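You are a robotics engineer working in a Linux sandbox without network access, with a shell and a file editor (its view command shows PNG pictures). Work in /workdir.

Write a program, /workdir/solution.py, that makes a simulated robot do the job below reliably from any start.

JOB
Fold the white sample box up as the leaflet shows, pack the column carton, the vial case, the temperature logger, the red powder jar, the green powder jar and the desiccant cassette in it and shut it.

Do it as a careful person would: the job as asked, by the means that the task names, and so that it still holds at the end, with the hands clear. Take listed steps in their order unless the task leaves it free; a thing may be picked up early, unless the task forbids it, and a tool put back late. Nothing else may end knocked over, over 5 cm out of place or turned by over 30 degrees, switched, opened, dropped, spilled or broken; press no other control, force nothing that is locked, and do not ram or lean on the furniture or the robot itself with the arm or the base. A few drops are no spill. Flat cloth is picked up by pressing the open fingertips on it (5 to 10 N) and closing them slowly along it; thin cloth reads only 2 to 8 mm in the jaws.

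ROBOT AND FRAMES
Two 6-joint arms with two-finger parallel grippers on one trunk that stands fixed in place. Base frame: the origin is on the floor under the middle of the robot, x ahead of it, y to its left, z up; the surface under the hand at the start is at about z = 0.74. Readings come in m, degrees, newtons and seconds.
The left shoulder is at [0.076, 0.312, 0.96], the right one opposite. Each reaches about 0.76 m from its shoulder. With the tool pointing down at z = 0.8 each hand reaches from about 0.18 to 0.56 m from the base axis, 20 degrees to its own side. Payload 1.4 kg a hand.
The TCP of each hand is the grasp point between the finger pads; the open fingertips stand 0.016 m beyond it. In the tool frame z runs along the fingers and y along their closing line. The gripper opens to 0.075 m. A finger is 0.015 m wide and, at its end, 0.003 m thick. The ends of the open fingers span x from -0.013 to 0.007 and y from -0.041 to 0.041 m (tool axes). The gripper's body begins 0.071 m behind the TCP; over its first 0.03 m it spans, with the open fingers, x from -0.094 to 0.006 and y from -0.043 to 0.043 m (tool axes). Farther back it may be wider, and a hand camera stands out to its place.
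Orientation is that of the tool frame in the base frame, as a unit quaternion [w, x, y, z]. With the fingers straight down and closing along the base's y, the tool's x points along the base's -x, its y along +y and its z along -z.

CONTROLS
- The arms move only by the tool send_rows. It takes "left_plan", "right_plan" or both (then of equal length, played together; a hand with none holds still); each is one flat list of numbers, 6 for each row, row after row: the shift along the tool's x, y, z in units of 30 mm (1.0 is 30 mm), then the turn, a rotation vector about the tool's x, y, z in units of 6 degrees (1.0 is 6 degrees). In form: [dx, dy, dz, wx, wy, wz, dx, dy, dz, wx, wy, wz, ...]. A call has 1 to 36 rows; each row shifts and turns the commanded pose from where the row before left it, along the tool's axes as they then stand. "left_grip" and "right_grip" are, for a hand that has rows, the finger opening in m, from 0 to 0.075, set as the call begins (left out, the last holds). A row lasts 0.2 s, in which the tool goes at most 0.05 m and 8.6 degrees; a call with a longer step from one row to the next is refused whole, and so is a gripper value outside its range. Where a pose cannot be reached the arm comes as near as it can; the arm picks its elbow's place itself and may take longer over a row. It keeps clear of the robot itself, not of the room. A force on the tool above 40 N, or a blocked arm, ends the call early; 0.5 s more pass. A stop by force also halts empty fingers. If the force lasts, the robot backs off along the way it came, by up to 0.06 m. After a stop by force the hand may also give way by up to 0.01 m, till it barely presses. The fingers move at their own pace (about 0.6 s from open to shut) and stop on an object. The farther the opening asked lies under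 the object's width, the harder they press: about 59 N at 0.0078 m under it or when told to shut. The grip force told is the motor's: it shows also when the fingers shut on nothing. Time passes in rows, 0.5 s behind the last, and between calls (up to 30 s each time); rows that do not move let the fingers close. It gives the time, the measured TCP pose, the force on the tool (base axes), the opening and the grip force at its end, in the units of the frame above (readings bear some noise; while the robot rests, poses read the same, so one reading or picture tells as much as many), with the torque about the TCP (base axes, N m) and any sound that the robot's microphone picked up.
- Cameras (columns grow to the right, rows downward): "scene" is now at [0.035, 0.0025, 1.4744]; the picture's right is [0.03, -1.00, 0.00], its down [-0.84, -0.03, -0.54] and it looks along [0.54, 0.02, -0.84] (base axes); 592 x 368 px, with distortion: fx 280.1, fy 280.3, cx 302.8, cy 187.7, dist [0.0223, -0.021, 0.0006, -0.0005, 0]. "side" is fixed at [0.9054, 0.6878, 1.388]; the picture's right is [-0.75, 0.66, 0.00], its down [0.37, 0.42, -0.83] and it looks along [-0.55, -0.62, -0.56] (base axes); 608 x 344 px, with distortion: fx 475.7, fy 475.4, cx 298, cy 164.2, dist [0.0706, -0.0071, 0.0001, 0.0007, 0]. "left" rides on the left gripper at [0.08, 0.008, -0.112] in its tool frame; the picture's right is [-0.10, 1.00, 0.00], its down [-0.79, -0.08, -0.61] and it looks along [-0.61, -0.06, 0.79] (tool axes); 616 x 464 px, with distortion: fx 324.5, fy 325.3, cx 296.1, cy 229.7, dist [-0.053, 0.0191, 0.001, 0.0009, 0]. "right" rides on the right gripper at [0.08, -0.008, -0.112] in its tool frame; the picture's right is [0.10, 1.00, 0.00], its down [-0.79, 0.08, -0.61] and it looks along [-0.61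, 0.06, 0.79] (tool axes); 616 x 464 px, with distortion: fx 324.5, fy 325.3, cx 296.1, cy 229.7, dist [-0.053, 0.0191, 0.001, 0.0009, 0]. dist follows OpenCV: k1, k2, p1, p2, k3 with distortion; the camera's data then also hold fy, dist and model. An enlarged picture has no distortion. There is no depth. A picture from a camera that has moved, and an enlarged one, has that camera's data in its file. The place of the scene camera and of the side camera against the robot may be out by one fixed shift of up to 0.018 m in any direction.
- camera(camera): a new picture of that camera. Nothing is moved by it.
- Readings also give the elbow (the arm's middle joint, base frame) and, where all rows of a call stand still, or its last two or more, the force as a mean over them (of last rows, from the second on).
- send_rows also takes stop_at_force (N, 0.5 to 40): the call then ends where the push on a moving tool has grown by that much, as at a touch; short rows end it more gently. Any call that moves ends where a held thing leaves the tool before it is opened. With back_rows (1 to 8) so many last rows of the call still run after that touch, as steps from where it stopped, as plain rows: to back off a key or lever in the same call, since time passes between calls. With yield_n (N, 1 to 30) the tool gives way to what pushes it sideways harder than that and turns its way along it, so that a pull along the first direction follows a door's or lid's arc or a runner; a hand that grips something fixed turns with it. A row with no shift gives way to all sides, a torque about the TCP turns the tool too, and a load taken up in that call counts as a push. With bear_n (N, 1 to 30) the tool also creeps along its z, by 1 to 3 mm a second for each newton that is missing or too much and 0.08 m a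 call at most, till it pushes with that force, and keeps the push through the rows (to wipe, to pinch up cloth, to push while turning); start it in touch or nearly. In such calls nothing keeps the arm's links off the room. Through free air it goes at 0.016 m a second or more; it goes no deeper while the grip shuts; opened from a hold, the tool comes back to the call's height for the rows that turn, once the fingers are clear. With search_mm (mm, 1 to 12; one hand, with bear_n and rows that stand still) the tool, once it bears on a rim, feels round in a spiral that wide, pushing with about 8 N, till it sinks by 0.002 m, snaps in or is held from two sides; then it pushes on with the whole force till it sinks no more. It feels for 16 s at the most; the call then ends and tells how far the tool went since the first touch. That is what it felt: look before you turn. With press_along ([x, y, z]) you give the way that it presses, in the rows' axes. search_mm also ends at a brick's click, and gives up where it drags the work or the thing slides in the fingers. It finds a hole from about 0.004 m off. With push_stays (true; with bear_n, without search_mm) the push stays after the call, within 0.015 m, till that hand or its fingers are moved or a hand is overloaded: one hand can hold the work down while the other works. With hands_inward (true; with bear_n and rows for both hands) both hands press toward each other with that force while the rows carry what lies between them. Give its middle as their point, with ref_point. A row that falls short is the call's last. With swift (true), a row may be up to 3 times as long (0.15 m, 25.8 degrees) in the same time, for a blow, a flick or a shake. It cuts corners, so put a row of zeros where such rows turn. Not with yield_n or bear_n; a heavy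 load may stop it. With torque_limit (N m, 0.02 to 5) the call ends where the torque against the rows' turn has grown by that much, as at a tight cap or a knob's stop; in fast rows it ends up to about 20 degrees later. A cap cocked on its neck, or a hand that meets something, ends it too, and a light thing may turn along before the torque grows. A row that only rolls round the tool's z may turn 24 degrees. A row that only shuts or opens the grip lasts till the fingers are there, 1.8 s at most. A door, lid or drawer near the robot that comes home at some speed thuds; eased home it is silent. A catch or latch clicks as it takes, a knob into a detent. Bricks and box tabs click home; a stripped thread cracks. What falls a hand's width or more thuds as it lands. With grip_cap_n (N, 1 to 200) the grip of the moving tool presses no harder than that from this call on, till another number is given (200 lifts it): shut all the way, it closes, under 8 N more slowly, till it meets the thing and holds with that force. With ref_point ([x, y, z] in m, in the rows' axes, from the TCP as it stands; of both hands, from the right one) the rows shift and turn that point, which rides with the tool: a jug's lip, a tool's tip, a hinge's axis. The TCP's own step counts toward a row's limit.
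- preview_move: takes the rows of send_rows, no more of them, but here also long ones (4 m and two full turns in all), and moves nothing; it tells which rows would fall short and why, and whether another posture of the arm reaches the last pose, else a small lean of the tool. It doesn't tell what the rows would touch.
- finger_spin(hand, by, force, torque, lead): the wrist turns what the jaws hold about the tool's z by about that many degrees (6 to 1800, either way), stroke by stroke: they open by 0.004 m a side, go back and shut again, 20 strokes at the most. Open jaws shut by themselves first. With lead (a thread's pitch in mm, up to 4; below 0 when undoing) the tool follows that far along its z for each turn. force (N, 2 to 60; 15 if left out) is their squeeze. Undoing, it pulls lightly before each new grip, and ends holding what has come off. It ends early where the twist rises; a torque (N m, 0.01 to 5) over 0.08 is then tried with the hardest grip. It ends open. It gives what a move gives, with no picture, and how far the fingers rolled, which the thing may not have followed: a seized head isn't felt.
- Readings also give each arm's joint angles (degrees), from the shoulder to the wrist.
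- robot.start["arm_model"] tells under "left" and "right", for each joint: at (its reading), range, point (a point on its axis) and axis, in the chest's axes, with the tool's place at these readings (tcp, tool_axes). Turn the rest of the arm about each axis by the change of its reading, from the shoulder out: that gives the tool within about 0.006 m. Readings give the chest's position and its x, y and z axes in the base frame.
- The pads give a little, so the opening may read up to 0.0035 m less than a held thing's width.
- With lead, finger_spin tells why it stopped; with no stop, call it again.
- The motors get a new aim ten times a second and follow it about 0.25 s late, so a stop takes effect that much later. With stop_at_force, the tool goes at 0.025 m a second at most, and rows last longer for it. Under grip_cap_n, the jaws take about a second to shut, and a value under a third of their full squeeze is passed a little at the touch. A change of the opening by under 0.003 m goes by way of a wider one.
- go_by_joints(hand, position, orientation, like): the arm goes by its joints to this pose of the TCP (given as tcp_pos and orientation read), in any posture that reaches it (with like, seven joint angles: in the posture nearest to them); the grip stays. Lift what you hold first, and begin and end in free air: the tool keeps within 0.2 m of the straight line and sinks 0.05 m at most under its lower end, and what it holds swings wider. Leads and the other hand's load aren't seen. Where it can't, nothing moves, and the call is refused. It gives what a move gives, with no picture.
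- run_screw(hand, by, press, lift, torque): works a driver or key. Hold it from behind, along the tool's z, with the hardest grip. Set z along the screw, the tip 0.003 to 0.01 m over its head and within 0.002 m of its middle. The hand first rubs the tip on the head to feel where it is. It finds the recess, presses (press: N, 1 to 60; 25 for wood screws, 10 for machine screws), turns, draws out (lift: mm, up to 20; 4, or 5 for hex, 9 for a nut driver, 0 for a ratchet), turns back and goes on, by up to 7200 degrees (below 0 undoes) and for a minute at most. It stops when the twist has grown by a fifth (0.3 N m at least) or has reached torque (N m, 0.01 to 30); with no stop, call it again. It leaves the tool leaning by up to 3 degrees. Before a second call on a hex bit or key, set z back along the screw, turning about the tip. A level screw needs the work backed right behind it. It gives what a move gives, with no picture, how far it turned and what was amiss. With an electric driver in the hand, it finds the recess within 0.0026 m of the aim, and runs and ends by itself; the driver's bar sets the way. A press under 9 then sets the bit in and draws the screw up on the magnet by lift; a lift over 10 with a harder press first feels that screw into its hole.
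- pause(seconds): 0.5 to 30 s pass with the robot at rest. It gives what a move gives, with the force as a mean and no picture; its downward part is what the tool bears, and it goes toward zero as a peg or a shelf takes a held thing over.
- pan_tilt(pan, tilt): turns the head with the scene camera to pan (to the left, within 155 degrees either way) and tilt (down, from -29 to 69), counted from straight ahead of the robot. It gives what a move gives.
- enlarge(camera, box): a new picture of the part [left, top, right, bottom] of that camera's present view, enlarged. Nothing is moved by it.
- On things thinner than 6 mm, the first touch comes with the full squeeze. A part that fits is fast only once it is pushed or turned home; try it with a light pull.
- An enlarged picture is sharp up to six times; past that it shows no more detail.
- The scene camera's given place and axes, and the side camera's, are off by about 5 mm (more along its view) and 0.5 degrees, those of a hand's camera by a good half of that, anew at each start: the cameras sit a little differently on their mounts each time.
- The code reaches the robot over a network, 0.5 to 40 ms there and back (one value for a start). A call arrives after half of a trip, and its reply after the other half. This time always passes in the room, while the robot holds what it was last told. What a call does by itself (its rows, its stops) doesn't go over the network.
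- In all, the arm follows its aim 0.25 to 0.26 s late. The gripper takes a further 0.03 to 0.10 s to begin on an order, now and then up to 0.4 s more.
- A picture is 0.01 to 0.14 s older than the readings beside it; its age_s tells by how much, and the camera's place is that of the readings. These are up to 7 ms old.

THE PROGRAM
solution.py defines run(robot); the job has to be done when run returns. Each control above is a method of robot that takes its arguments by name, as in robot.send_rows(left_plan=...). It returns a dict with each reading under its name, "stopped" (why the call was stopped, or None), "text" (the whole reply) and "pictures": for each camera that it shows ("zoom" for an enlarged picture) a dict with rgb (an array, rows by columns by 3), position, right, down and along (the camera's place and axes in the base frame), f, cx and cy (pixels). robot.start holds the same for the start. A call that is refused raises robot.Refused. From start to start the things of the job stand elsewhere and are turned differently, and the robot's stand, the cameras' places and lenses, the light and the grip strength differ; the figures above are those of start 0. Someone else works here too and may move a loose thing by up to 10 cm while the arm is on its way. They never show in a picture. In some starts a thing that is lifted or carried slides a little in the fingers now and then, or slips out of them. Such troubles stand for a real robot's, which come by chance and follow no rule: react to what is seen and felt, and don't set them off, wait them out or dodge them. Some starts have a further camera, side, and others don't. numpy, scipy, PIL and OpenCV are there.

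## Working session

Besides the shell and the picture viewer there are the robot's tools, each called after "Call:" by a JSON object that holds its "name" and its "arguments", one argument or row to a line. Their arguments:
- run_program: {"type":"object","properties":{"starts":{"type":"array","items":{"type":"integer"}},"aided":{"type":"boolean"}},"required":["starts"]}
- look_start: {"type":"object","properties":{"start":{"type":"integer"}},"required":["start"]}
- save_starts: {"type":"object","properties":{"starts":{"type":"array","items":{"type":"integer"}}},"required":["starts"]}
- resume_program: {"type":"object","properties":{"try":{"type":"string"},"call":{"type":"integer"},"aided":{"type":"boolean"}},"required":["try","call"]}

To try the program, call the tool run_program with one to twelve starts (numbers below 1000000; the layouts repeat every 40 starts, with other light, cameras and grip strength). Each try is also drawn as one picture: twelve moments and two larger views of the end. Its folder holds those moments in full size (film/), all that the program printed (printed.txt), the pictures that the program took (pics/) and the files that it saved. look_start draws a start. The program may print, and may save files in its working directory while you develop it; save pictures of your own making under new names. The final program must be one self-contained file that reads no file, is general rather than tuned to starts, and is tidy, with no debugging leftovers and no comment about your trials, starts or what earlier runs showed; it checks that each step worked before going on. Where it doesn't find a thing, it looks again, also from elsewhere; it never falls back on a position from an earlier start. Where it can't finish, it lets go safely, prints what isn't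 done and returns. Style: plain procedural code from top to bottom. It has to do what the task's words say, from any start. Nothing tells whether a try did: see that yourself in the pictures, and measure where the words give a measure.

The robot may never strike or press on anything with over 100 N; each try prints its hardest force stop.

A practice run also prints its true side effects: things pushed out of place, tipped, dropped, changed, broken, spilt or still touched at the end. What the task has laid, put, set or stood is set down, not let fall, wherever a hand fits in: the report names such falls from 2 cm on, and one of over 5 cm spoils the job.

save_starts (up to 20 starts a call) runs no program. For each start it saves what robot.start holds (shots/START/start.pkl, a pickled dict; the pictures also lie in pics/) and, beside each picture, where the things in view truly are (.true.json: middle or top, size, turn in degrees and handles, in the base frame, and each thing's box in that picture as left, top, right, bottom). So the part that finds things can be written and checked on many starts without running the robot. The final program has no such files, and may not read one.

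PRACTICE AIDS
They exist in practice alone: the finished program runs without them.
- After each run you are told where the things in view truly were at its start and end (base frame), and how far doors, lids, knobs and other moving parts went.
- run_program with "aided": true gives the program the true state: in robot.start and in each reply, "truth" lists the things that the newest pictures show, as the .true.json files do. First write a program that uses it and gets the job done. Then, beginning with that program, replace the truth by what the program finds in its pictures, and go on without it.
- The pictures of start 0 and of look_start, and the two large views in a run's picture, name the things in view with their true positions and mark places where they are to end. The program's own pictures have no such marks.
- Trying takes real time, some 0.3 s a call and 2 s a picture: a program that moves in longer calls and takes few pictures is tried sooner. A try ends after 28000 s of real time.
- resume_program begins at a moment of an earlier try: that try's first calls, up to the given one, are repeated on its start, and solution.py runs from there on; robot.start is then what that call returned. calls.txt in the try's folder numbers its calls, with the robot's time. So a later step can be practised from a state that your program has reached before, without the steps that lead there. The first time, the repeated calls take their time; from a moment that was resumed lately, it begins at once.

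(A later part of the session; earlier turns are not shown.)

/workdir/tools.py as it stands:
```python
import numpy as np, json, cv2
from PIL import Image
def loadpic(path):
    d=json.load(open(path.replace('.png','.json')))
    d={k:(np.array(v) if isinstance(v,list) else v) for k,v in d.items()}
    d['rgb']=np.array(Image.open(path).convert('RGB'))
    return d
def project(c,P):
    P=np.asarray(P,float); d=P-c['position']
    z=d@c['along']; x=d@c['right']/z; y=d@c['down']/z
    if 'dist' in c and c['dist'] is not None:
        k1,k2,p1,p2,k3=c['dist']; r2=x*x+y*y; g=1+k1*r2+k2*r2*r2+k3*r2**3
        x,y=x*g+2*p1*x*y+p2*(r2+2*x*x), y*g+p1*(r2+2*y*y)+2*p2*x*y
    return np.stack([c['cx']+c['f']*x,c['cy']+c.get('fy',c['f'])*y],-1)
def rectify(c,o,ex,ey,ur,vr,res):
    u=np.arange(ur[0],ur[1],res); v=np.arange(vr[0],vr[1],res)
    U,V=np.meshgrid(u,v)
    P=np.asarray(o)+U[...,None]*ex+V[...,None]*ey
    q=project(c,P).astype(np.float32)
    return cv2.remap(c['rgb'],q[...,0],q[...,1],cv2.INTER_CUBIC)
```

```bash
cd /workdir && cat src/c_cam.py src/d_blank.py src/e_box.py
```

```text
# ---------------------------------------------------------------- cameras
# A view is a dict with a picture, its lens and the camera's true pose (columns: right, down, along).

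def given_pose(picture):
    axes = np.array([picture['right'], picture['down'], picture['along']], float).T
    return np.array(picture['position']) * 1000, Rotation.from_matrix(axes).as_matrix()


def compose(a, b):
    return a[0] + a[1] @ b[0], a[1] @ b[1]


def invert(a):
    return -a[1].T @ a[0], a[1].T


def nudged(pose, change):
    """A pose shifted and turned along its own axes."""
    return compose(pose, (change[:3], turn(change[3:])))


def difference(a, b):
    """The change that takes pose a to pose b."""
    p, R = compose(invert(a), b)
    return np.concatenate([p, rotvec(R)])


def make_view(picture, pose):
    rgb = np.asarray(picture['rgb'])
    dist = picture.get('dist')
    return dict(rgb=rgb, gray=cv2.GaussianBlur(rgb.astype(np.float32).mean(2), (0, 0), 0.7), pose=pose,
                f=vec(picture['f'], picture.get('fy') or picture['f']), centre=vec(picture['cx'], picture['cy']),
                dist=np.zeros(5) if dist is None else np.asarray(dist, float))


def hand_camera_pose(hand, tool, error=None):
    return nudged(compose(tool, state['mount'][hand]), state['mount_error'][hand] if error is None else error)


def hand_view(hand):
    picture = state['robot'].camera(camera=hand)['pictures'][hand]
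    read = compose(given_pose(picture), invert(state['mount'][hand]))
    view = make_view(picture, hand_camera_pose(hand, to_true(hand, read)))
    view.update(hand=hand, read=read)
    return view


def scene_view(points=None):
    """The scene camera's picture, enlarged round some points if they are given."""
    if points is None:
        picture = state['robot'].camera(camera='scene')['pictures']['scene']
        view = state['scene'] = make_view(picture, nudged(given_pose(picture), state['scene_error']))
    else:
        height, width = state['scene']['gray'].shape
        pixels = project(state['scene'], points)
        low, high = pixels.min(0), pixels.max(0)
        half = np.minimum(max(high[0] - low[0], (high[1] - low[1]) * width / height) / 2 * vec(1, height / width), vec(width, height) / 2)
        middle = np.clip((low + high) / 2, half, vec(width, height) - half)
        box = [int(v) for v in np.concatenate([middle - half, middle + half])]
        picture = state['robot'].enlarge(camera='scene', box=box)['pictures']['zoom']
        view = make_view(picture, nudged(given_pose(picture), state['scene_error']))
    view['given'] = given_pose(picture)
    return view


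def project(view, points, pose=None):
    at, axes = view['pose'] if pose is None else pose
    local = (np.asarray(points, float) - at) @ axes
    depth = np.maximum(local[..., 2], 10)
    x, y = np.clip(local[..., 0] / depth, -3, 3), np.clip(local[..., 1] / depth, -3, 3)
    k1, k2, p1, p2, k3 = view['dist']
    r2 = np.minimum(x * x + y * y, 2.5)
    gain = 1 + r2 * (k1 + r2 * (k2 + r2 * k3))
    bent = np.stack([x * gain + 2 * p1 * x * y + p2 * (r2 + 2 * x * x), y * gain + p1 * (r2 + 2 * y * y) + 2 * p2 * x * y], -1)
    return view['centre'] + view['f'] * bent


def overhead(view, image, corner, shape, size, height):
    """An image of the view laid flat on the level plane at `height`: rows run along x, columns along y."""
    rows, columns = np.mgrid[:shape[0], :shape[1]]
    points = np.stack([corner[0] + rows * size, corner[1] + columns * size, np.full(shape, height)], -1)
    pixels = project(view, points).astype(np.float32)
    limit = vec(image.shape[1], image.shape[0]) - 2
    seen = np.all((pixels > 1) & (pixels < limit), -1) & ((points - view['pose'][0]) @ view['pose'][1][:, 2] > 30)
    return cv2.remap(image, pixels[..., 0], pixels[..., 1], cv2.INTER_LINEAR, borderMode=cv2.BORDER_REPLICATE), seen


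# ---------------------------------------------------------------- the flat blank
# Box frame: the origin is on the table under the middle of the bottom, +y points to the front wall.

CARD = 2.6
OUTLINE = [[(0, 186.7), (39, 186.7)], [(40, 189.7), (72, 189.7)], [(73, 186.7), (96.2, 186.7), (99.1, 141.4)],
           [(105, 142.2), (138.1, 142.2), (148.1, 122.1), (148.1, 85)], [(150, 84.6), (150, -84.6)],
           [(148.1, -85), (148.1, -121), (138, -140.9), (105, -140.9)],
           [(109.2, -146.1), (125, -163.2), (137.4, -186.6), (137.4, -278.3), (98.1, -293.8)],
           [(92.1, -302.2), (80.8, -340.4), (0, -340.4)]]


def box_pose(place):
    """The box frame for a place (x, y, turn)."""
    return vec(place[0], place[1], TABLE), turn(Z * place[2])


def outline_points(step):
    """Points on the top edge of the flat blank, and the outward normals there."""
    points, normals = [], []
    for line in OUTLINE:
        for a, b in zip(np.array(line[:-1], float), np.array(line[1:], float)):
            along = unit(b - a)
            for s in np.arange(3, norm(b - a) - 2, step):
                for side in (1, -1):
                    x, y = a + along * s
                    points.append((side * x, y, CARD))
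                    normals.append((-side * along[1], along[0], 0))
    return np.array(points), np.array(normals)


def match_blank(view, middle, spread, turns, size):
    """The place of the flat blank that best fits a picture's edges, and the share of its outline that was found."""
    points, normals = outline_points(size)
    pad = int(380 / size)
    count = np.ceil(np.asarray(spread) / size).astype(int)
    corner = np.asarray(middle[:2], float) - (count + pad) * size
    flat, seen = overhead(view, view['gray'], corner, tuple(2 * (count + pad) + 1), size, TABLE + CARD)
    flat = cv2.GaussianBlur(np.log(np.maximum(flat, 70)), (0, 0), 1.2)
    slope = np.stack(np.gradient(flat), -1)
    slope *= (cv2.erode(seen.astype(np.uint8), np.ones((7, 7))) / (np.linalg.norm(slope, axis=-1) + 0.02))[..., None]
    best = (-1, None)
    for angle in turns:
        R = turn(Z * angle)
        score = np.zeros(2 * count + 1, np.float32)
        for (i, j), normal in zip(np.round(points @ R.T / size)[:, :2].astype(int) + pad, (normals @ R.T)[:, :2]):
            score -= slope[i:i + score.shape[0], j:j + score.shape[1]] @ normal
        peak = np.unravel_index(np.argmax(score), score.shape)
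        if score[peak] > best[0]:
            best = score[peak], vec(*(corner + (np.array(peak) + pad) * size), angle)
    return best[1], best[0] / len(points)


def outline_edges(view, pose, points, normals, reach):
    """Where the picture steps from card to table near the projected outline."""
    pixels = project(view, points, pose)
    along = project(view, points + np.cross(normals, Z), pose) - pixels
    across = np.stack([along[:, 1], -along[:, 0]], 1) / (np.linalg.norm(along, axis=1)[:, None] + 1e-9)
    across *= np.sign(np.sum(across * (project(view, points + normals, pose) - pixels), 1))[:, None]
    steps = np.arange(-reach - 3, reach + 3.01, 0.5)
    probes = pixels[:, None] + steps[None, :, None] * across[:, None]
    levels = map_coordinates(view['gray'], [probes[..., 1], probes[..., 0]], order=1, mode='nearest')
    drop = levels[:, :-2] - levels[:, 2:]
    drop[:, :6] = drop[:, -6:] = 0
    i, k = np.arange(len(points)), np.clip(np.argmax(drop, 1), 6, drop.shape[1] - 7)
    a, b, c = drop[i, k - 1], drop[i, k], drop[i, k + 1]
    offset = steps[k + 1] + 0.5 * np.clip(0.5 * (a - c) / np.minimum(a - 2 * b + c, -1e-6), -1, 1)
    inside, outside = levels[i, k - 4], levels[i, k + 7]
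    found = np.all((pixels > 4) & (pixels < np.array(view['gray'].shape[::-1]) - 5), 1) & ((points - pose[0]) @ pose[1][:, 2] > 50)
    found &= (b > 0.04 * inside) & (outside > 0.4 * inside) & (inside > 110)
    return pixels + offset[:, None] * across, across, found


def sight_blank(view, place, reaches=(12, 8, 5, 3, 2)):
    """The camera's pose in the box frame from the blank's outline, its information matrix, and the count of fitting points."""
    points, normals = outline_points(4)
    first = compose(invert(box_pose(place)), view['pose'])
    prior = np.diag(1 / vec(20, 20, 20, 4, 4, 4) ** 2)
    change = np.zeros(6)
    for reach in np.repeat(reaches, 2):
        edges, across, found = outline_edges(view, nudged(first, change), points, normals, reach)
        scale = max(reach / 4, 0.5)

        def miss(x):
            return np.sum((project(view, points[found], nudged(first, x)) - edges[found]) * across[found], 1)

        for _ in range(4):
            r = miss(change)
            J = np.stack([(miss(change + e * 0.01) - r) / 0.01 for e in np.eye(6)], 1)
            weight = 1 / (1 + (r / scale) ** 2) ** 2 / scale ** 2
            information = J.T @ (J * weight[:, None]) + prior
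            change = change - np.linalg.solve(information, J.T @ (weight * r) + prior @ change)
    return nudged(first, change), information, int(np.sum(np.abs(r) < 1))


def find_blank():
    """Look for the blank with the scene camera."""
    for head in ((-12, 60), (-30, 55), (10, 55)):
        state['reply'] = state['robot'].pan_tilt(pan=head[0], tilt=head[1])
        place, share = match_blank(scene_view(), (430, -170), (220, 300), range(-60, 61, 3), 5)
        if share > 0.3:
            return place
    raise Trouble('the flat box was not found')


def blank_corners(place):
    p, R = box_pose(place)
    return p + np.array([(x, y, 0) for x in (-170, 170) for y in (210, -360)]) @ R.T


def adjust(sightings, place):
    """Fit the arms' errors, the hand cameras' mounts and the blank's place to sightings of the blank."""
    spread = np.concatenate([vec(1.2, 0.8, 0.8, 2, 2, 3.5), vec(2, 2, 4, 0.4, 0.4, 0.3), vec(4, 4, 4)] * 2 + [vec(25, 25, 3)])
    usual = {hand: inverse(hand, (vec(400, -250 * MIRROR[hand], 830), DOWN))[0] for hand in HANDS}
    joints = [inverse(view['hand'], view['read'])[0] for view, _, _ in sightings]
    joints = [q + sag(sighting[0]['hand'], q) for q, sighting in zip(joints, sightings)]
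    roots = [np.linalg.cholesky(np.linalg.inv(np.linalg.inv(information) * 2 + np.diag(vec(0.5, 0.5, 0.5, 0.12, 0.12, 0.12) ** 2))).T
             for _, _, information in sightings]

    def unpack(x):
        return {hand: (own[:6], own[6:12], own[12:] + forward(hand, usual[hand])[0] - forward(hand, usual[hand] + own[:6])[0])
                for hand, own in zip(HANDS, (x[:15], x[15:30]))}

    def misses(x):
        errors, out = unpack(x), []
        for (view, seen, _), q, root in zip(sightings, joints, roots):
            offsets, mount, base = errors[view['hand']]
            p, R = forward(view['hand'], q + offsets)
            camera = hand_camera_pose(view['hand'], (p + base, R), mount)
            out.append(root @ difference(seen, compose(invert(box_pose(place + x[30:])), camera)))
        return np.concatenate(out + [x / spread])

    fit = least_squares(misses, np.zeros(33), loss='soft_l1', f_scale=2, x_scale=spread, xtol=1e-4, ftol=1e-4)
    for hand, errors in unpack(fit.x).items():
        state['offsets'][hand], state['mount_error'][hand], state['base_error'][hand] = errors
    return place + fit.x[30:], np.linalg.norm(fit.fun[:-33].reshape(-1, 6), axis=1)


def looking_pose(hand, target, R, distance):
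    """The tool's pose, turned as R, whose camera sees the target above the fingertips."""
    return target - R @ unit(vec(-0.3, 0, 0.95)) * distance - R @ state['mount'][hand][0], R


def survey(place):
    """Pictures of the blank from several postures of each arm."""
    postures = {'right': [(-25, -10, -60, 0, -170), (-5, 15, 20, -40, -120), (5, -15, -70, 20, -110), (0, -35, 0, 70, -60), (30, 0, 0, 0, 40),
                          (25, -20, 60, 20, 90), (0, -10, 80, 30, 110)],
                'left': [(-15, -10, -120, -10, 100), (-30, -5, -85, 0, 20), (-50, -10, -100, 0, 0), (-20, -25, -30, 40, 90), (-45, 10, -20, -20, 80),
                         (-35, -20, 10, 40, 70)]}
    views = []
    p, B = box_pose(place)
    for hand in ('right', 'left'):
        for lean_x, lean_y, spin, x, y in postures[hand]:
            R = turn(X * lean_x) @ turn(Y * lean_y) @ turn(Z * spin) @ DOWN
            pose = looking_pose(hand, p + B @ vec(x, y, 0), R, 290)
            pose[0][0] = max(pose[0][0], 290)
            pose[0][2] = max(pose[0][2], TABLE + 100)
            toward = unit((ARM_BASE[hand] - pose[0]) * vec(1, 1, 0))
            options = [(pose[0] + toward * back, R) for back in range(0, 121, 20)]
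            pose = next((option for option in options if reachable(hand, [option], 6)), None)
            if pose is not None and swing(hand, pose, rest=2, grip=75):
                views.append(hand_view(hand))
        park(hand)
    return views


def sighting(view, place, spread):
    """Find the blank's outline in a hand camera's picture, up to `spread` mm from where it is expected."""
    view['pose'] = hand_camera_pose(view['hand'], to_true(view['hand'], view['read']))
    turns = 2 * np.arange(-(spread // 10), spread // 10 + 1)
    rough, _ = match_blank(view, place, (spread, spread), place[2] + turns, 3)
    seen, information, count = sight_blank(view, rough)
    return (view, seen, information), count


def calibrate(views, guess):
    """Learn the true errors of the arms and of their cameras. Gives the blank's place and the sightings that agree."""
    place, sightings = guess, []
    for hand in ('right', 'left'):
        own = [view for view in views if view['hand'] == hand]
        first = sorted((sighting(view, place, 60) for view in own), key=lambda found: -found[1])
        sightings += [found for found, count in first[:3] if count > 100]
        if sightings:
            place, _ = adjust(sightings, guess)
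    for limit in (12, 6):
        sightings = [found for found, count in (sighting(view, place, 20) for view in views) if count > 80]
        if not sightings:
            break
        place, misses = adjust(sightings, guess)
        sightings = [found for found, miss in zip(sightings, misses) if miss < limit]
    if sightings:
        place, _ = adjust(sightings, guess)
    return place, sightings


# ---------------------------------------------------------------- the box as hinged panels

SIDES = {'near': -1, 'far': 1}


def both_halves(half):
    return half + [(-x, y) for x, y in half[::-1]]


def panel_table():
    """For each panel: its parent, a point of its crease, the way outward from it, and its outline in the flat blank."""
    panels = {'bottom': (None, (0, 0), (0, 1), both_halves([(101.5, -86.6), (101.5, 86.6)])),
              'front wall': ('bottom', (0, 86.6), (0, 1), both_halves([(103, 86.6), (103, 134.6)])),
              'wall top': ('front wall', (0, 134.6), (0, 1), both_halves([(103, 134.6), (99.1, 141.4)])),
              'inner wall': ('wall top', (0, 141.4), (0, 1),
                             both_halves([(99.1, 141.4), (96.2, 186.7), (73, 186.7), (72, 189.7), (40, 189.7), (39, 186.7)])),
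              'back wall': ('bottom', (0, -86.6), (0, -1), both_halves([(103, -86.6), (103, -135.1)])),
              'lid': ('back wall', (0, -135.1), (0, -1), both_halves([(98.2, -135.1), (98.2, -297.4)])),
              'lid flap': ('lid', (0, -297.4), (0, -1), both_halves([(92.1, -297.4), (92.1, -302.2), (80.8, -340.4)]))}
    for side, s in SIDES.items():
        for name, parent, crease, out, outline in (
                ('wall', 'bottom', (101.5, 0), (1, 0), [(101.5, -83.1), (150, -83.1), (150, 83.1), (101.5, 83.1)]),
                ('front ear', side + ' wall', (126.5, 83.1), (0, 1), [(105, 83.1), (148.1, 83.1), (148.1, 122.1), (138.1, 142.2), (105, 142.2)]),
                ('back ear', side + ' wall', (126.5, -83.1), (0, -1), [(105, -83.1), (148.1, -83.1), (148.1, -121), (138, -140.9), (105, -140.9)]),
                ('wing', 'lid', (98.2, -232), (1, 0), [(98.2, -143), (109.2, -146.1), (125, -163.2), (137.4, -186.6), (137.4, -278.3), (98.2, -293.8)])):
            panels[side + ' ' + name] = parent, (s * crease[0], crease[1]), (s * out[0], out[1]), [(s * x, y) for x, y in outline]
    return {name: (parent, vec(*crease, CARD / 2), vec(*out, 0), np.array([(x, y, CARD / 2) for x, y in outline]))
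            for name, (parent, crease, out, outline) in panels.items()}


PANELS = panel_table()


def panel_pose(name, place=None, angles=None):
    """The pose that takes a panel's points in the flat blank to where they are now."""
    parent, crease, out, _ = PANELS[name]
    if parent is None:
        return box_pose(state['place'] if place is None else place)
    R = turn(np.cross(out, Z) * (state['angles'] if angles is None else angles)[name])
    return compose(panel_pose(parent, place, angles), (crease - R @ crease, R))


def on_box(*point):
    p, B = box_pose(state['place'])
    return p + B @ vec(*point)


def box_axes():
    return box_pose(state['place'])[1]
```

```bash
cd /workdir && cat src/g_crease.py src/h_ears.py src/j_lid.py
```

```text
# ---------------------------------------------------------------- creasing a flap with one hand
# One finger pins the card behind the crease, the other catches the flap's edge; the hand rolls and closes.

WIDTH = {'near wall': 48.5, 'far wall': 48.5, 'near wing': 39.2, 'far wing': 39.2, 'lid flap': 43.0, 'inner wall': 45.3, 'front wall': 56.3}


def flap_angle(name):
    return state['angles'][name] + (state['angles']['wall top'] if name == 'inner wall' else 0)


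def crease_at(name, side, along):
    _, point, out, _ = PANELS[name]
    out = box_axes() @ out
    axis = np.cross(out, Z)
    return dict(name=name, hinge=on_box(point[0], point[1], CARD) + axis * along, out=out, axis=axis, side=side, width=WIDTH[name],
                angle=flap_angle(name), upright=np.array([np.cross(side * out, -Z), side * out, -Z]).T)


def bite_pose(crease, pin, width, roll, lift=0):
    """The pose with one fingertip `pin` mm behind the crease."""
    R = turn(crease['axis'] * roll) @ crease['upright']
    return crease['hinge'] - crease['out'] * pin + Z * lift - R @ vec(-3, -crease['side'] * width / 2, 16), R


def best_crease(name):
    """The place along a crease, and the way round of the hand, that leave the arm room."""
    steps = (5, 60, -2), (15, 55, 36), (45, 75, 0), (25, 8, 32), (20, 75, 0, 80)
    shifts = (25, 10, 0) if name in ('inner wall', 'front wall') else (0, -20, 20, -35, 35)
    return first_fit([crease_at(name, side, -along * side) for along in shifts for side in (1, -1)],
                     lambda crease: room('right', [bite_pose(crease, *step) for step in steps]), 20)


def bite_now(crease):
    """The present distance of the pin behind the crease, the opening and the roll."""
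    p, R = where('right')
    width = opening('right')
    pin = (crease['hinge'] - p - R @ vec(0, -crease['side'] * width / 2, 16)) @ crease['out']
    return pin, width, atan2(R[:, 2] @ crease['out'], -R[2, 2])


def bear(crease, steps, press, inward=0.28, share=1, **options):
    """Go through (pin, opening, roll) steps while the pin bears down.
    `inward` is the push away from the flap and `share` the load on the pin, both as parts of the whole."""
    def load(pose, width, press, inward):
        full = wrench(pose[1], -Z - crease['out'] * inward, vec(0, -crease['side'] * (width / 2 + 1.5) * share, 16)) * press
        bend = np.abs(inverse('right', loaded('right', pose, full))[0] - inverse('right', pose)[0]).max()
        return full * min(1, 24 / bend)

    poses = [bite_pose(crease, *step) for step in steps]
    loads = [load(pose, step[1], press, inward) for pose, step in zip(poses, steps)]
    # A call may only end with the arm trailing its aim by a modest way.
    ends = [load(poses[-1], steps[-1][1], press * part, inward * way) for part, way in ((1, 1), (1, 0.7), (1, 0.4), (1, 0), (0.8, 0), (0.6, 0))]
    last = first_fit(ends, lambda end: 44 + 3.3 * norm(end[:3]) - norm(loaded('right', poses[-1], end)[0] - poses[-1][0]), 0)
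    rows = glide_rows('right', poses, loads, options.pop('step', 4), options.pop('swivel', 3))
    rows += rows[-1:] * options.pop('rest', 0)
    if last is not ends[0]:
        rows += plan('right', [loaded('right', poses[-1], last)], 30, start=to_true('right', rows[-1]))
        state['push']['right'] = last
    return send({'right': rows}, {'right': options.pop('grip', None)}, **options)


def straddle(crease, pin):
    """Set the open jaws down astride the flap."""
    regain('right')
    high, first = 15 + crease['width'] * sin(min(crease['angle'], 90)), pin
    if crease['name'] == 'front wall':
        high, first = high + 48, pin - 5 - max(48 * cos(crease['angle'] + flap_angle('inner wall')), 0)
    above = bite_pose(crease, first, 75, -2, max(high, 70))
    if norm(aim('right')[0] - above[0]) > 60 and not swing('right', above, grip=75, grip_cap_n=200):
        return False
    way = [bite_pose(crease, first, 75, -2, high), bite_pose(crease, first, 75, -2, max(high - 30, 12)), bite_pose(crease, pin, 75, -2, 7)]
    return (glide('right', way, step=15, swivel=7, grip=75, grip_cap_n=200, rest=0)
            and bear(crease, [(pin, 75, -2)], 6, 0, 0, step=3))


def roll_up(crease, rolls, press):
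    """Roll about the pin with the flap's edge held in the jaws."""
    def span(pin, roll):
        rise = crease['width'] * sin(crease['angle']) + pin * sin(roll)
        return pin * cos(roll) + np.sqrt(max(crease['width'] ** 2 - rise ** 2, 0))

    for start, end in zip(rolls[:-1], rolls[1:]):
        pin, width, _ = bite_now(crease)
        steps = [(pin, max(width + span(pin, roll) - span(pin, start), 3), roll) for roll in np.linspace(start, end, 4)[1:]]
        if not bear(crease, steps, press, rest=1):
            return False
        trace(crease, 'roll')
    return True


def draw_over(crease, roll, press, last, squeeze):
    """Close the rolled jaws step by step, so that the free finger draws the flap over."""
    for _ in range(5):
        pin, width, _ = bite_now(crease)
        if width < last + 4:
            break
        goal = max(width - 18, last)
        if not bear(crease, [(pin, goal, roll)], press, rest=1, grip=goal, grip_cap_n=squeeze):
            return False
        trace(crease, 'draw')
        if opening('right') > width - 3:
            break
    return True


def let_go(crease):
    pin, width, roll = bite_now(crease)
    if width < 60 and not state['lost']['right']:
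        bear(crease, [(pin, 75, roll)], 10, 0, step=9, grip=75, grip_cap_n=200)
        trace(crease, 'open')
    glide('right', [bite_pose(crease, pin, 75, roll, 3), bite_pose(crease, pin, 75, roll * 0.6, 25), bite_pose(crease, min(pin, 25), 75, 0, 80)],
          step=14, swivel=7, grip=75, grip_cap_n=200, rest=0)
    regain('right')


def lift_flap(crease):
    """Raise a flap that lies flat."""
    pin = 68 - crease['width'] * cos(crease['angle'])
    if straddle(crease, pin) and bear(crease, [(pin, 68, -2)], 6, 0, 0, grip=0, grip_cap_n=5, rest=3):
        pin, width, _ = bite_now(crease)
        if bear(crease, [(pin, width, -2.5)], 24, share=0.5) and set_grip('right', 0, rows=2, grip_cap_n=16):
            trace(crease, 'firm')
            roll_up(crease, (-2, 16, 34), 24)


def tip_flap(crease):
    """Turn a partly raised flap over."""
    pin = 69 - crease['width'] * cos(crease['angle']) - 1.3 * sin(crease['angle'])
    if (straddle(crease, pin) and bear(crease, [(pin, 75, -2)], 22, share=0.8)
            and bear(crease, [(pin, 67, -2)], 22, share=0.8, grip=0, grip_cap_n=12, rest=2) and roll_up(crease, (-2, 15, 30), 22)):
        draw_over(crease, 30, 22, 14, 13)


def overbend_flap(crease, target):
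    """Bend a standing flap far over and keep it there a while, so that it springs back to upright."""
    def step(angle, most):
        pin, radius, slope = bite_now(crease)[0], 0.68 * crease['width'], -sin(angle) / cos(angle)
        roll = min(atan2(radius * sin(angle), pin + radius * cos(angle)), most)
        return pin, (0.4 + slope * pin) / (sin(roll) + slope * cos(roll)), roll

    pin = min(70 - crease['width'] * cos(crease['angle']) - 1.3 * sin(crease['angle']), crease['width'] + 15)
    if not (straddle(crease, pin) and bear(crease, [(pin, 75, -2), (pin, 75, 10)], 18, 0.15, swivel=5)):
        return
    press, share = (25, -0.5) if crease['name'] in ('near wall', 'far wall') else (18, 0)
    stages = ((77, 26, 18, 0.22, 1, 0), (112, 27, 18, 0.2, 1, 0), (target - 20, 28, 18, 0.15, 0.5, 0), (target - 8, 25, press, 0.08, 0, 1),
              (target, 20, press, 0.08, share, 26))
    for angle, roll, press, inward, share, rest in stages[crease['angle'] > 70:]:
        goal = step(angle, roll)
        if not bear(crease, [goal], press, inward, share, rest=rest, grip=goal[1], grip_cap_n=40):
            return
        trace(crease, 'flat %d o%.0f r%.0f' % (angle, goal[1], goal[2]))


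def crease_flap(name, least, target=154):
    """Work a flap until it stands at `least` degrees or more by itself."""
    for _ in range(9):
        if flap_angle(name) >= least:
            return
        crease = best_crease(name)
        trace(crease, '-- ' + name)
        if crease['angle'] < 13:
            lift_flap(crease)
        elif crease['angle'] < 45:
            tip_flap(crease)
        else:
            overbend_flap(crease, target)
            target += 4
        let_go(crease)
        look()
    if flap_angle(name) < least:
        raise Trouble('the %s would not stay up' % name)


# ---------------------------------------------------------------- moving the box by a wall

def wall_pose(name, side, height, place):
    """The tool astride a side wall, its fingertips `height` mm up the wall."""
    p, R = panel_pose(name, place)
    _, point, out, _ = PANELS[name]
    up, inward = R @ out, R @ Z
    axes = np.array([np.cross(side * inward, -up), side * inward, -up]).T
    return p + R @ point + up * height - axes @ TIP, axes


def slide_box(goal):
    """Take hold of a side wall and slide the box to a new place."""
    places = [state['place'] + (goal - state['place']) * t for t in np.linspace(0, 1, 5)]
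    grips = [(side + ' wall', way) for side in SIDES if state['angles'][side + ' wall'] > 60 for way in (1, -1)]
    grip = first_fit(grips, lambda grip: room('right', [wall_pose(*grip, height, place) for place in places for height in (18, 90)], 40))
    if swing('right', wall_pose(*grip, 90, places[0]), grip=40, grip_cap_n=200) and arrive('right', wall_pose(*grip, 18, places[0]), step=20):
        set_grip('right', 0, grip_cap_n=25)
        glide('right', [wall_pose(*grip, 18, place) for place in places[1:]], step=10, swivel=3)
        set_grip('right', 40, rows=2, grip_cap_n=200)
    p, R = aim('right')
    move('right', (p - R[:, 2] * 75, R))
    regain('right')
    look()


def drag_box(by):
    """Slide the box a little way with the fingertips pressed on its bottom."""
    R = turn(Z * atan2(*(on_box(0, 0, 0) - ARM_BASE['right'])[1::-1])) @ DOWN
    start = on_box(0, 0, CARD) - by / 2 - R @ TIP
    if (swing('right', (start + Z * 60, R), grip=75, grip_cap_n=200)
            and glide('right', [(start + Z * 8, R), (start, R)], [np.zeros(3), -Z * 5], step=12)):
        glide('right', [(start + by * t, R) for t in (0.1, 1.1)], -Z * 5 + unit(by) * 2, step=6)
    p, R = where('right')
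    glide('right', [(p + Z * 3, R), (p + Z * 70, R)], step=20, rest=0)
    regain('right')
    look()


# ---------------------------------------------------------------- holding the blank down, and the ears

def radial_pose(hand, point, lean):
    """The fingertips at a point, the tool's top leaning toward the arm's base."""
    R = turn(Z * atan2(*(point - ARM_BASE[hand])[1::-1])) @ turn(-Y * lean) @ DOWN
    return point - R @ vec(3, 0, 16), R


def hold_down(hand, point, press, least=0):
    """Press the open fingertips on the card and keep them there."""
    lean = first_fit(range(least, 36, 7), lambda lean: room(hand, [radial_pose(hand, point + Z * up, lean) for up in (0, 75)], 50))
    on = radial_pose(hand, point, lean)
    return (swing(hand, (on[0] + Z * 75, on[1]), grip=50, grip_cap_n=200)
            and glide(hand, [(on[0] + Z * 8, on[1]), on, on], [np.zeros(3), np.zeros(3), -Z * press], step=12))


def lift_off(hand, by=80):
    p, R = where(hand)
    glide(hand, [(p + Z * 2, R), (p + Z * by, R)], step=20, rest=0)
    regain(hand)


def ear_pose(side, end, way, angle, height=26):
    """The tool astride an ear that is turned by `angle`. `way` tells whether the fingers' straight edge faces the ear's end or its crease."""
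    name = '%s %s ear' % (side, end)
    p, R = panel_pose(name, angles={name: angle, side + ' wall': 85})
    out, up = PANELS[name][2], X * SIDES[side]
    axes = R @ np.array([way * out, np.cross(-up, way * out), -up]).T
    return p + R @ (up * (101.5 + height) + out * (83.1 + 41 + way * 9) + Z * CARD / 2) - axes @ TIP, axes


def fold_ear(side, end):
    """Clamp an ear and turn it far round its crease, bearing down through it so that the box stays put."""
    start = state['angles']['%s %s ear' % (side, end)]
    foot = on_box(SIDES[side] * 101.5, 15 if end == 'front' else -15, 0)

    def first_pose(way, lead, height):
        p, R = ear_pose(side, end, way, start, height)
        ahead = ear_pose(side, end, way, start + lead, height)[1]
        return p + (R - ahead) @ TIP, ahead

    def turn_to(angles, press, **options):
        poses = [ear_pose(side, end, way, angle) for angle in angles]
        return glide('right', poses, [wrench(R, -Z * press, R.T @ (foot - p)) for p, R in poses], step=10, swivel=7.5, **options)

    way, lead = first_fit([(way, lead) for lead in (0, 10, 20, 30) for way in (-1, 1)], lambda option: room(
        'right', [first_pose(*option, 85), ear_pose(side, end, option[0], 70), ear_pose(side, end, option[0], 150)], 10), 6)
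    if (swing('right', first_pose(way, lead, 85), grip=40, grip_cap_n=200)
            and glide('right', [first_pose(way, lead, 26)], step=15, rest=0) and set_grip('right', 0, rows=4, grip_cap_n=55)):
        turn_to([start + lead], 7)
        turn_to(np.linspace(start + lead, 148, 10)[1:], 7, rest=25)
        earlog(side, end)
        turn_to((130, 110, 90), 5, rest=0)
    p, R = where('right')
    glide('right', [(p, R), (p, R), (p - R[:, 2] * 65, R)], step=12, grip=25, grip_cap_n=200, rest=0)
    regain('right')


def stand_by():
    """Draw the right hand back over the lid, out of the left one's way."""
    swing('right', radial_pose('right', vec(330, state['place'][1] - 150, TABLE + 130), 0))


# ---------------------------------------------------------------- the back wall and the lid

def flap_pose(back, lid, height):
    """The right tool astride the lid's flap, with the back wall and the lid at the given angles."""
    p, R = panel_pose('lid flap', angles={**state['angles'], 'back wall': back, 'lid': lid})
    axes = R @ turn(X * 90) @ turn(-Y * 12) @ DOWN
    return p + R @ (PANELS['lid flap'][1] - Y * height) - axes @ TIP, axes


def sweep_pose(back, lid, reach=24):
    """The closed right jaws behind the lid's top end, `reach` mm past it."""
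    p, R = panel_pose('lid', angles={'back wall': back, 'lid': lid})
    roll = np.interp(back + lid, (45, 100, 150), (45, 20, 10))
    axes = box_axes() @ turn(X * roll) @ turn(-Y * np.interp(back + lid, (30, 80, 130, 165), (10, 25, 25, 10))) @ DOWN
    down = box_axes() @ turn(X * min(roll - 13, 90 - back - lid)) @ -Z
    return p + R @ vec(0, -297.4, 0) + down * reach - axes @ vec(0, 3, 16), axes


def sweep(steps, push=1.6, **options):
    poses = [sweep_pose(*step) for step in steps]
    pushes = [box_axes() @ vec(0, sin(step[0] + step[1]), cos(step[0] + step[1])) * push for step in steps]
    return glide('right', poses, pushes, step=10, swivel=5, **options)


def get_behind_lid():
    p, R = sweep_pose(state['angles']['back wall'], state['angles']['lid'])
    back = box_axes() @ -Y * 25
    return (swing('right', (p + back - R[:, 2] * 30 + Z * 50, R), grip=0, grip_cap_n=20)
            and glide('right', [(p + back, R), (p, R)], step=15, swivel=7, rest=0))


def raise_lid():
    """The left fingertips hold the bottom down while the right hand lifts the lid by its flap and then pushes it up from behind."""
    R = box_axes() @ turn(-X * 35) @ DOWN
    on = on_box(-20, -10, CARD) - R @ TIP, R
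    start = state['angles']['back wall'], state['angles']['lid']
    if (swing('right', flap_pose(*start, 90), grip=40, grip_cap_n=200) and swing('left', (on[0] + Z * 90, R), grip=0, grip_cap_n=20)
            and glide('left', [(on[0] + Z * 8, R), on, on], [np.zeros(3), np.zeros(3), -Z * 14], step=12)
            and arrive('right', flap_pose(*start, 16), step=20, within=2) and set_grip('right', 0, rows=4, grip_cap_n=25)):
        steps = (8, 8), (22, 14), (45, 14)
        glide('right', [flap_pose(*step, 16) for step in steps], [box_axes() @ vec(0, sin(back), cos(back)) * 1.5 for back, _ in steps], step=10, rest=12)
        log(fresh('B L LF'), true_place(), 'gap', room('right', [aim('right')]))
        glide('right', [flap_pose(24, 3, 16)], step=12, rest=0)
        p, R = where('right')
        glide('right', [(p, R), (p, R), (p - R[:, 2] * 45, R), (p - R[:, 2] * 45 + Z * 30, R)], step=12, grip=45, grip_cap_n=200, rest=0)
    look(); state['angles']['lid'] = 0; checkpoint('lifted')
    if get_behind_lid():
        for step in ((22, 6), (35, 12), (55, 14), (75, 14), (90, 15), (90, 30)):
            sweep([step], rest=22 if step[1] == 30 else 0); log(step, fresh('B L LF'), true_place(), 'gap', room('right', [aim('right')]))
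        sweep([(75, 14), (50, 6), (40, 0)], 0, rest=0)
    regain('right')
```

```bash
cd /workdir && cat dev.py g.py e34.py off.py; cat mont.py
```

```text
# ================================================================ DEV ONLY
import pickle as _pk, time as _tm, os as _os, glob as _gl
np.set_printoptions(suppress=True, linewidth=200, precision=1)
_LOG = open('log.txt', 'w')
def log(*a):
    _LOG.write(' '.join(str(x) for x in a) + '\n'); _LOG.flush()
_SHORT = {'right side': 'nS', 'left side': 'fS', 'right front ear': 'nFE', 'left front ear': 'fFE', 'right back ear': 'nBE', 'left back ear': 'fBE', 'front wall': 'F', 'wall top': 'T', 'inner wall': 'I', 'back wall': 'B', 'lid': 'L', 'right lid wing': 'nW', 'left lid wing': 'fW', 'lid flap': 'LF'}
_DEV = dict(calls=0, truth=[], pics=0)
class _Proxy:
    def __init__(self, robot):
        self._r = robot; self.start = robot.start; self.Refused = robot.Refused
        _DEV['truth'] = robot.start.get('truth') or []
    def __getattr__(self, name):
        f = getattr(self._r, name)
        def g(**kw):
            try: r = f(**kw)
            except self.Refused as e:
                log('  REFUSED', name, e); raise
            finally: _DEV['calls'] += 1
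            if r.get('truth'): _DEV['truth'] = r['truth']
            if name in ('send_rows', 'go_by_joints'):
                extra = [l for l in r['text'].split('\n') if not l.startswith(('stop', 't:', 'left_', 'right_', 'chest', 'head', 'left joints', 'right joints'))]
                if extra: log('  #%d TEXT' % _DEV['calls'], extra)
                if r['stopped']: log('  #%d STOP' % _DEV['calls'], r['stopped'][11:70], 'of', len(kw.get('right_plan') or kw.get('left_plan') or []) // 6)
            return r
        return g
def true_place():
    for t in _DEV['truth']:
        if t['name'] == 'white sample box':
            return vec(t['centre'][0] * 1000, t['centre'][1] * 1000, (t['yaw']) % 360 - 180)
def true_angles():
    known = state.setdefault('_angles', {k: 0.0 for k in _SHORT.values()})
    known.update({_SHORT[t['name'][17:]]: t['now'] for t in _DEV['truth'] if 'now' in t and t['name'][17:] in _SHORT})
    return known
def tinfo():
    seen = [_SHORT.get(t['name'][17:]) for t in _DEV['truth']]
    out = ' '.join(('%s=%.0f' if kv[0] in seen else '%s~%.0f') % kv for kv in true_angles().items() if abs(kv[1]) > 0.6)
    for t in _DEV['truth']:
        if t['name'] == 'white sample box': out += ' box %s' % true_place() + (' tilt %s' % t['tilt'] if t['tilt'] else '')
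    return out
def show(hand, tag='', local=(0, 0, 16)):
    c, B = box_pose(state['place']); p, R = where(hand); r = state['reply']; a = aim(hand)
    log('#%d' % _DEV['calls'], tag, hand[0], 'tip', B.T @ (p + R @ vec(*local) - c), 'lag', B.T @ (p - a[0]), B.T @ rotvec(R @ a[1].T), 'F', wrist_force(hand), 'o %.1f g %.0f |' % (opening(hand), r[hand + '_grip_force']), tinfo())
def checkpoint(name):
    _pk.dump(({k: v for k, v in state.items() if k not in ('robot', 'reply')}, _DEV['calls']), open('ck_%s.pkl' % name, 'wb'))
    log('CHECKPOINT', name, 'call', _DEV['calls'], 't', state['reply']['t'], tinfo())
def restore(robot, run, name):
    s, _DEV['calls'] = _pk.load(open('/workdir/runs/%s/ck_%s.pkl' % (run, name), 'rb'))
    state['push'] = {h: np.zeros(6) for h in HANDS}; state.update(s); state['push'] = {h: np.resize(np.append(v, np.zeros(3)), 6) for h, v in state['push'].items()}; state['robot'] = robot; state['reply'] = robot.start
def snap(cam, pt=(0, 0, 0), half=150):
    c, B = box_pose(state['place']); P = c + B @ vec(*pt)
    if cam in HANDS: return state['robot'].camera(camera=cam)
    pts = P + np.array([[x, y, z] for x in (-1, 1) for y in (-1, 1) for z in (-0.3, 0.3)]) * half
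    if cam == 'scene': return scene_view(pts)
    v = state['side']; q = project(v, pts); H, W = v['gray'].shape
    lo, hi = q.min(0), q.max(0); hw = min(max(hi[0] - lo[0], (hi[1] - lo[1]) * W / H) / 2 * 0.8, W / 2); hh = hw * H / W
    m = np.clip((lo + hi) / 2, (hw, hh), (W - hw, H - hh))
    return state['robot'].enlarge(camera='side', box=[int(m[0] - hw), int(m[1] - hh), int(m[0] + hw), int(m[1] + hh)])
def at(pt, R, local=(0, 0, 16)):
    c, B = box_pose(state['place']); R = B @ R
    return c + B @ vec(*pt) - R @ vec(*local), R
def tool(spin, lean=0, toward=0):
    """box-frame orientation: spin about z, then top of the tool leans `lean` deg toward azimuth `toward`"""
    return turn(vec(-sin(toward), cos(toward), 0) * lean) @ turn(Z * spin) @ DOWN
def margin(hand, pose): return inverse(hand, to_read(hand, pose))[1]
def bx(v): return box_pose(state['place'])[1] @ vec(*v)
def tip(hand, local=(0, 0, 16)):
    c, B = box_pose(state['place']); p, R = where(hand); return B.T @ (p + R @ vec(*local) - c)
def wrist_force(hand):
    """sideways force that the tips exert, from the lag of the soft wrist joints (box axes)"""
    q = inverse(hand, reading(hand))[0]; dq = inverse(hand, state['command'][hand])[0] - q
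    (p, R), pts, ax = chain(hand, q)
    J = np.cross(ax, (p + R @ Z * 16 - pts) / 1000); w = 1 / (np.radians(JOINT_LAG) * JOINT_STIFFNESS + 0.02)
    F = np.linalg.lstsq(J * w[:, None], np.radians(dq) * JOINT_STIFFNESS * w, rcond=None)[0]
    return box_pose(state['place'])[1].T @ F
_LONG = dict(nS='near wall', fS='far wall', nFE='near front ear', fFE='far front ear', nBE='near back ear', fBE='far back ear', F='front wall', T='wall top', I='inner wall', B='back wall', L='lid', nW='near wing', fW='far wing', LF='lid flap')
def sync():
    if true_place() is not None: state['place'] = true_place() + (0, 0.7, 0.3)
    state['angles'] = {_LONG[k]: v for k, v in true_angles().items()}
def _unused(): pass
def look():
    old = dict(state.get('angles', {})); sync(); log('   look #%d t%.0f' % (_DEV['calls'], state['reply']['t']), ' '.join('%s=%.0f' % (k, v) for k, v in true_angles().items() if abs(v - old.get(_LONG[k], 0)) > 1), state['place'].round())
_DEV['trace'] = True
def trace(crease, tag):
    if not _DEV['trace'] and tag[0] != '-': return
    pin, w, roll = bite_now(crease); F = bx(wrist_force('right'))
    moving = {k: v for k, v in true_angles().items() if abs(v - state['angles'][_LONG[k]]) > 3}
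    log('#%d' % _DEV['calls'], tag, 'd%.0f o%.0f r%.0f N%.0f f%.0f g%.0f' % (pin, w, roll, -F[2], norm(force('right')), state['reply']['right_grip_force']), 'lag%.0f' % norm(state['command']['right'][0] - reading('right')[0]), ' '.join('%s=%.0f' % kv for kv in moving.items()), '' if true_place() is None else 'b%.0f' % ((true_place() - state['place'])[:2] @ crease['out'][:2]))
def guarded(f):
    def run(robot):
        try: f(robot)
        except Exception as e:
            import traceback; log(traceback.format_exc()[-700:])
    return run
def fresh(keys):
    seen = [_SHORT.get(t['name'][17:]) for t in _DEV['truth']]; A = true_angles()
    return ' '.join('%s=%.0f' % (k, A[k]) for k in keys.split() if k in seen)
def hemlog(y, z):
    w = opening('left'); t = tip('left', (6, -w / 2, 16)); R = box_axes().T @ where('left')[1]
    log('#%d' % _DEV['calls'], 'goal %.0f,%.0f at %.0f,%.0f roll%.0f' % (y, z, t[1], t[2], atan2(-R[1, 2], -R[2, 2])), 'F', wrist_force('left').round(), 'o%.0f g%.0f' % (w, state['reply']['left_grip_force']), fresh('F T I nS fS nFE fFE'), (true_place() - state['place']).round() if true_place() is not None else '')
def earlog(side, end):
    log('   #%d' % _DEV['calls'], side, end, fresh('nS fS nFE fFE nBE fBE'), (true_place() - state['place']).round() if true_place() is not None else '')
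def rlog(crease, tag):
    pin, w, roll = bite_now(crease)
    log('#%d' % _DEV['calls'], tag, 'd%.1f o%.1f r%.1f g%.0f' % (pin, w, roll, state['reply']['right_grip_force']), fresh('F T I nS fS nFE fFE'), (true_place() - state['place']).round() if true_place() is not None else '')
run = guarded(run)
def run(robot):
    robot = _Proxy(robot); restore(robot, '070_start17', 'flap90'); look()
    raise_lid(); lift_off('left', 90); look(); checkpoint('raised')
    Q = box_axes() @ turn(-Y * 5) @ DOWN
    def hold(z): return on_box(-40, 83, z) - Q @ TIP, Q
    swing('left', hold(100), grip=40, grip_cap_n=200); arrive('left', hold(25), step=20); set_grip('left', 0, rows=4, grip_cap_n=40)
    glide('left', [where('left')], -Z * 6)
    for step in ((60, 14), (80, 16), (90, 22), (90, 35)):
        sweep([step], rest=0); log(step, fresh('B L LF nW fW'), true_place(), 'gap', room('right', [aim('right')]))
    checkpoint('half'); snap('side', (0, -20, 80), 180)
import glob,pickle,os,json
for _f in sorted(glob.glob('/workdir/src/*.py')): exec(compile(open(_f).read(),_f,'exec'))
from tools import loadpic
from PIL import Image
np.set_printoptions(suppress=True,linewidth=200,precision=1)
class _R: pass
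def begin_off(start):
    r=_R(); r.start=pickle.load(open(f'/workdir/shots/{start}/start.pkl','rb')); begin(r)
def load_ck(run,name):
    s,_=pickle.load(open(f'/workdir/runs/{run}/ck_{name}.pkl','rb')); state.update(s)
def view_off(path):
    pic=loadpic(path); kind=os.path.basename(path)[4:-4]
    if kind in HANDS:
        read=compose(given_pose(pic),invert(state['mount'][kind]))
        v=make_view(pic,hand_camera_pose(kind,to_true(kind,read))); v.update(hand=kind,read=read)
    else:
        v=make_view(pic,nudged(given_pose(pic),state['scene_error'])); v['given']=given_pose(pic)
    return v
def dots(im,px,col,r=1):
    for q in np.clip(px,-999,9999): cv2.circle(im,(int(round(q[0])),int(round(q[1]))),r,col,-1)
def grid(ims,cols,path='/workdir/v/a.png',sc=1):
    h=max(i.shape[0] for i in ims); w=max(i.shape[1] for i in ims)
    W=np.zeros((h*((len(ims)+cols-1)//cols),w*cols,3),np.uint8)
    for k,i in enumerate(ims): W[(k//cols)*h:(k//cols)*h+i.shape[0],(k%cols)*w:(k%cols)*w+i.shape[1]]=i
    if sc!=1: W=cv2.resize(W,None,fx=sc,fy=sc,interpolation=cv2.INTER_AREA)
    Image.fromarray(W).save(path)
import sys,glob,os
from PIL import Image,ImageDraw
# usage: mont.py [run dir or -] cols scale names...
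d=sys.argv[1]
if d=='-': d=max(glob.glob('/workdir/runs/*/'),key=os.path.getmtime)
cols=int(sys.argv[2]); sc=float(sys.argv[3]); names=sys.argv[4:]
fs=[]
for n in names or ['']:
    fs+=sorted(f for f in glob.glob(f'{d}/pics/{n}*.png') if names or not os.path.basename(f).startswith('000'))
ims=[Image.open(f).convert('RGB') for f in fs]
w=int(max(i.width for i in ims)*sc); h=int(max(i.height for i in ims)*sc)
W=Image.new('RGB',(w*cols,h*((len(ims)+cols-1)//cols)))
for i,(im,f) in enumerate(zip(ims,fs)):
    im=im.resize((int(im.width*sc),int(im.height*sc)),Image.LANCZOS); ImageDraw.Draw(im).text((3,3),os.path.basename(f)[:-4],fill=(255,0,0))
    W.paste(im,((i%cols)*w,(i//cols)*h))
W.save('/workdir/v/a.png'); print(W.size)
```

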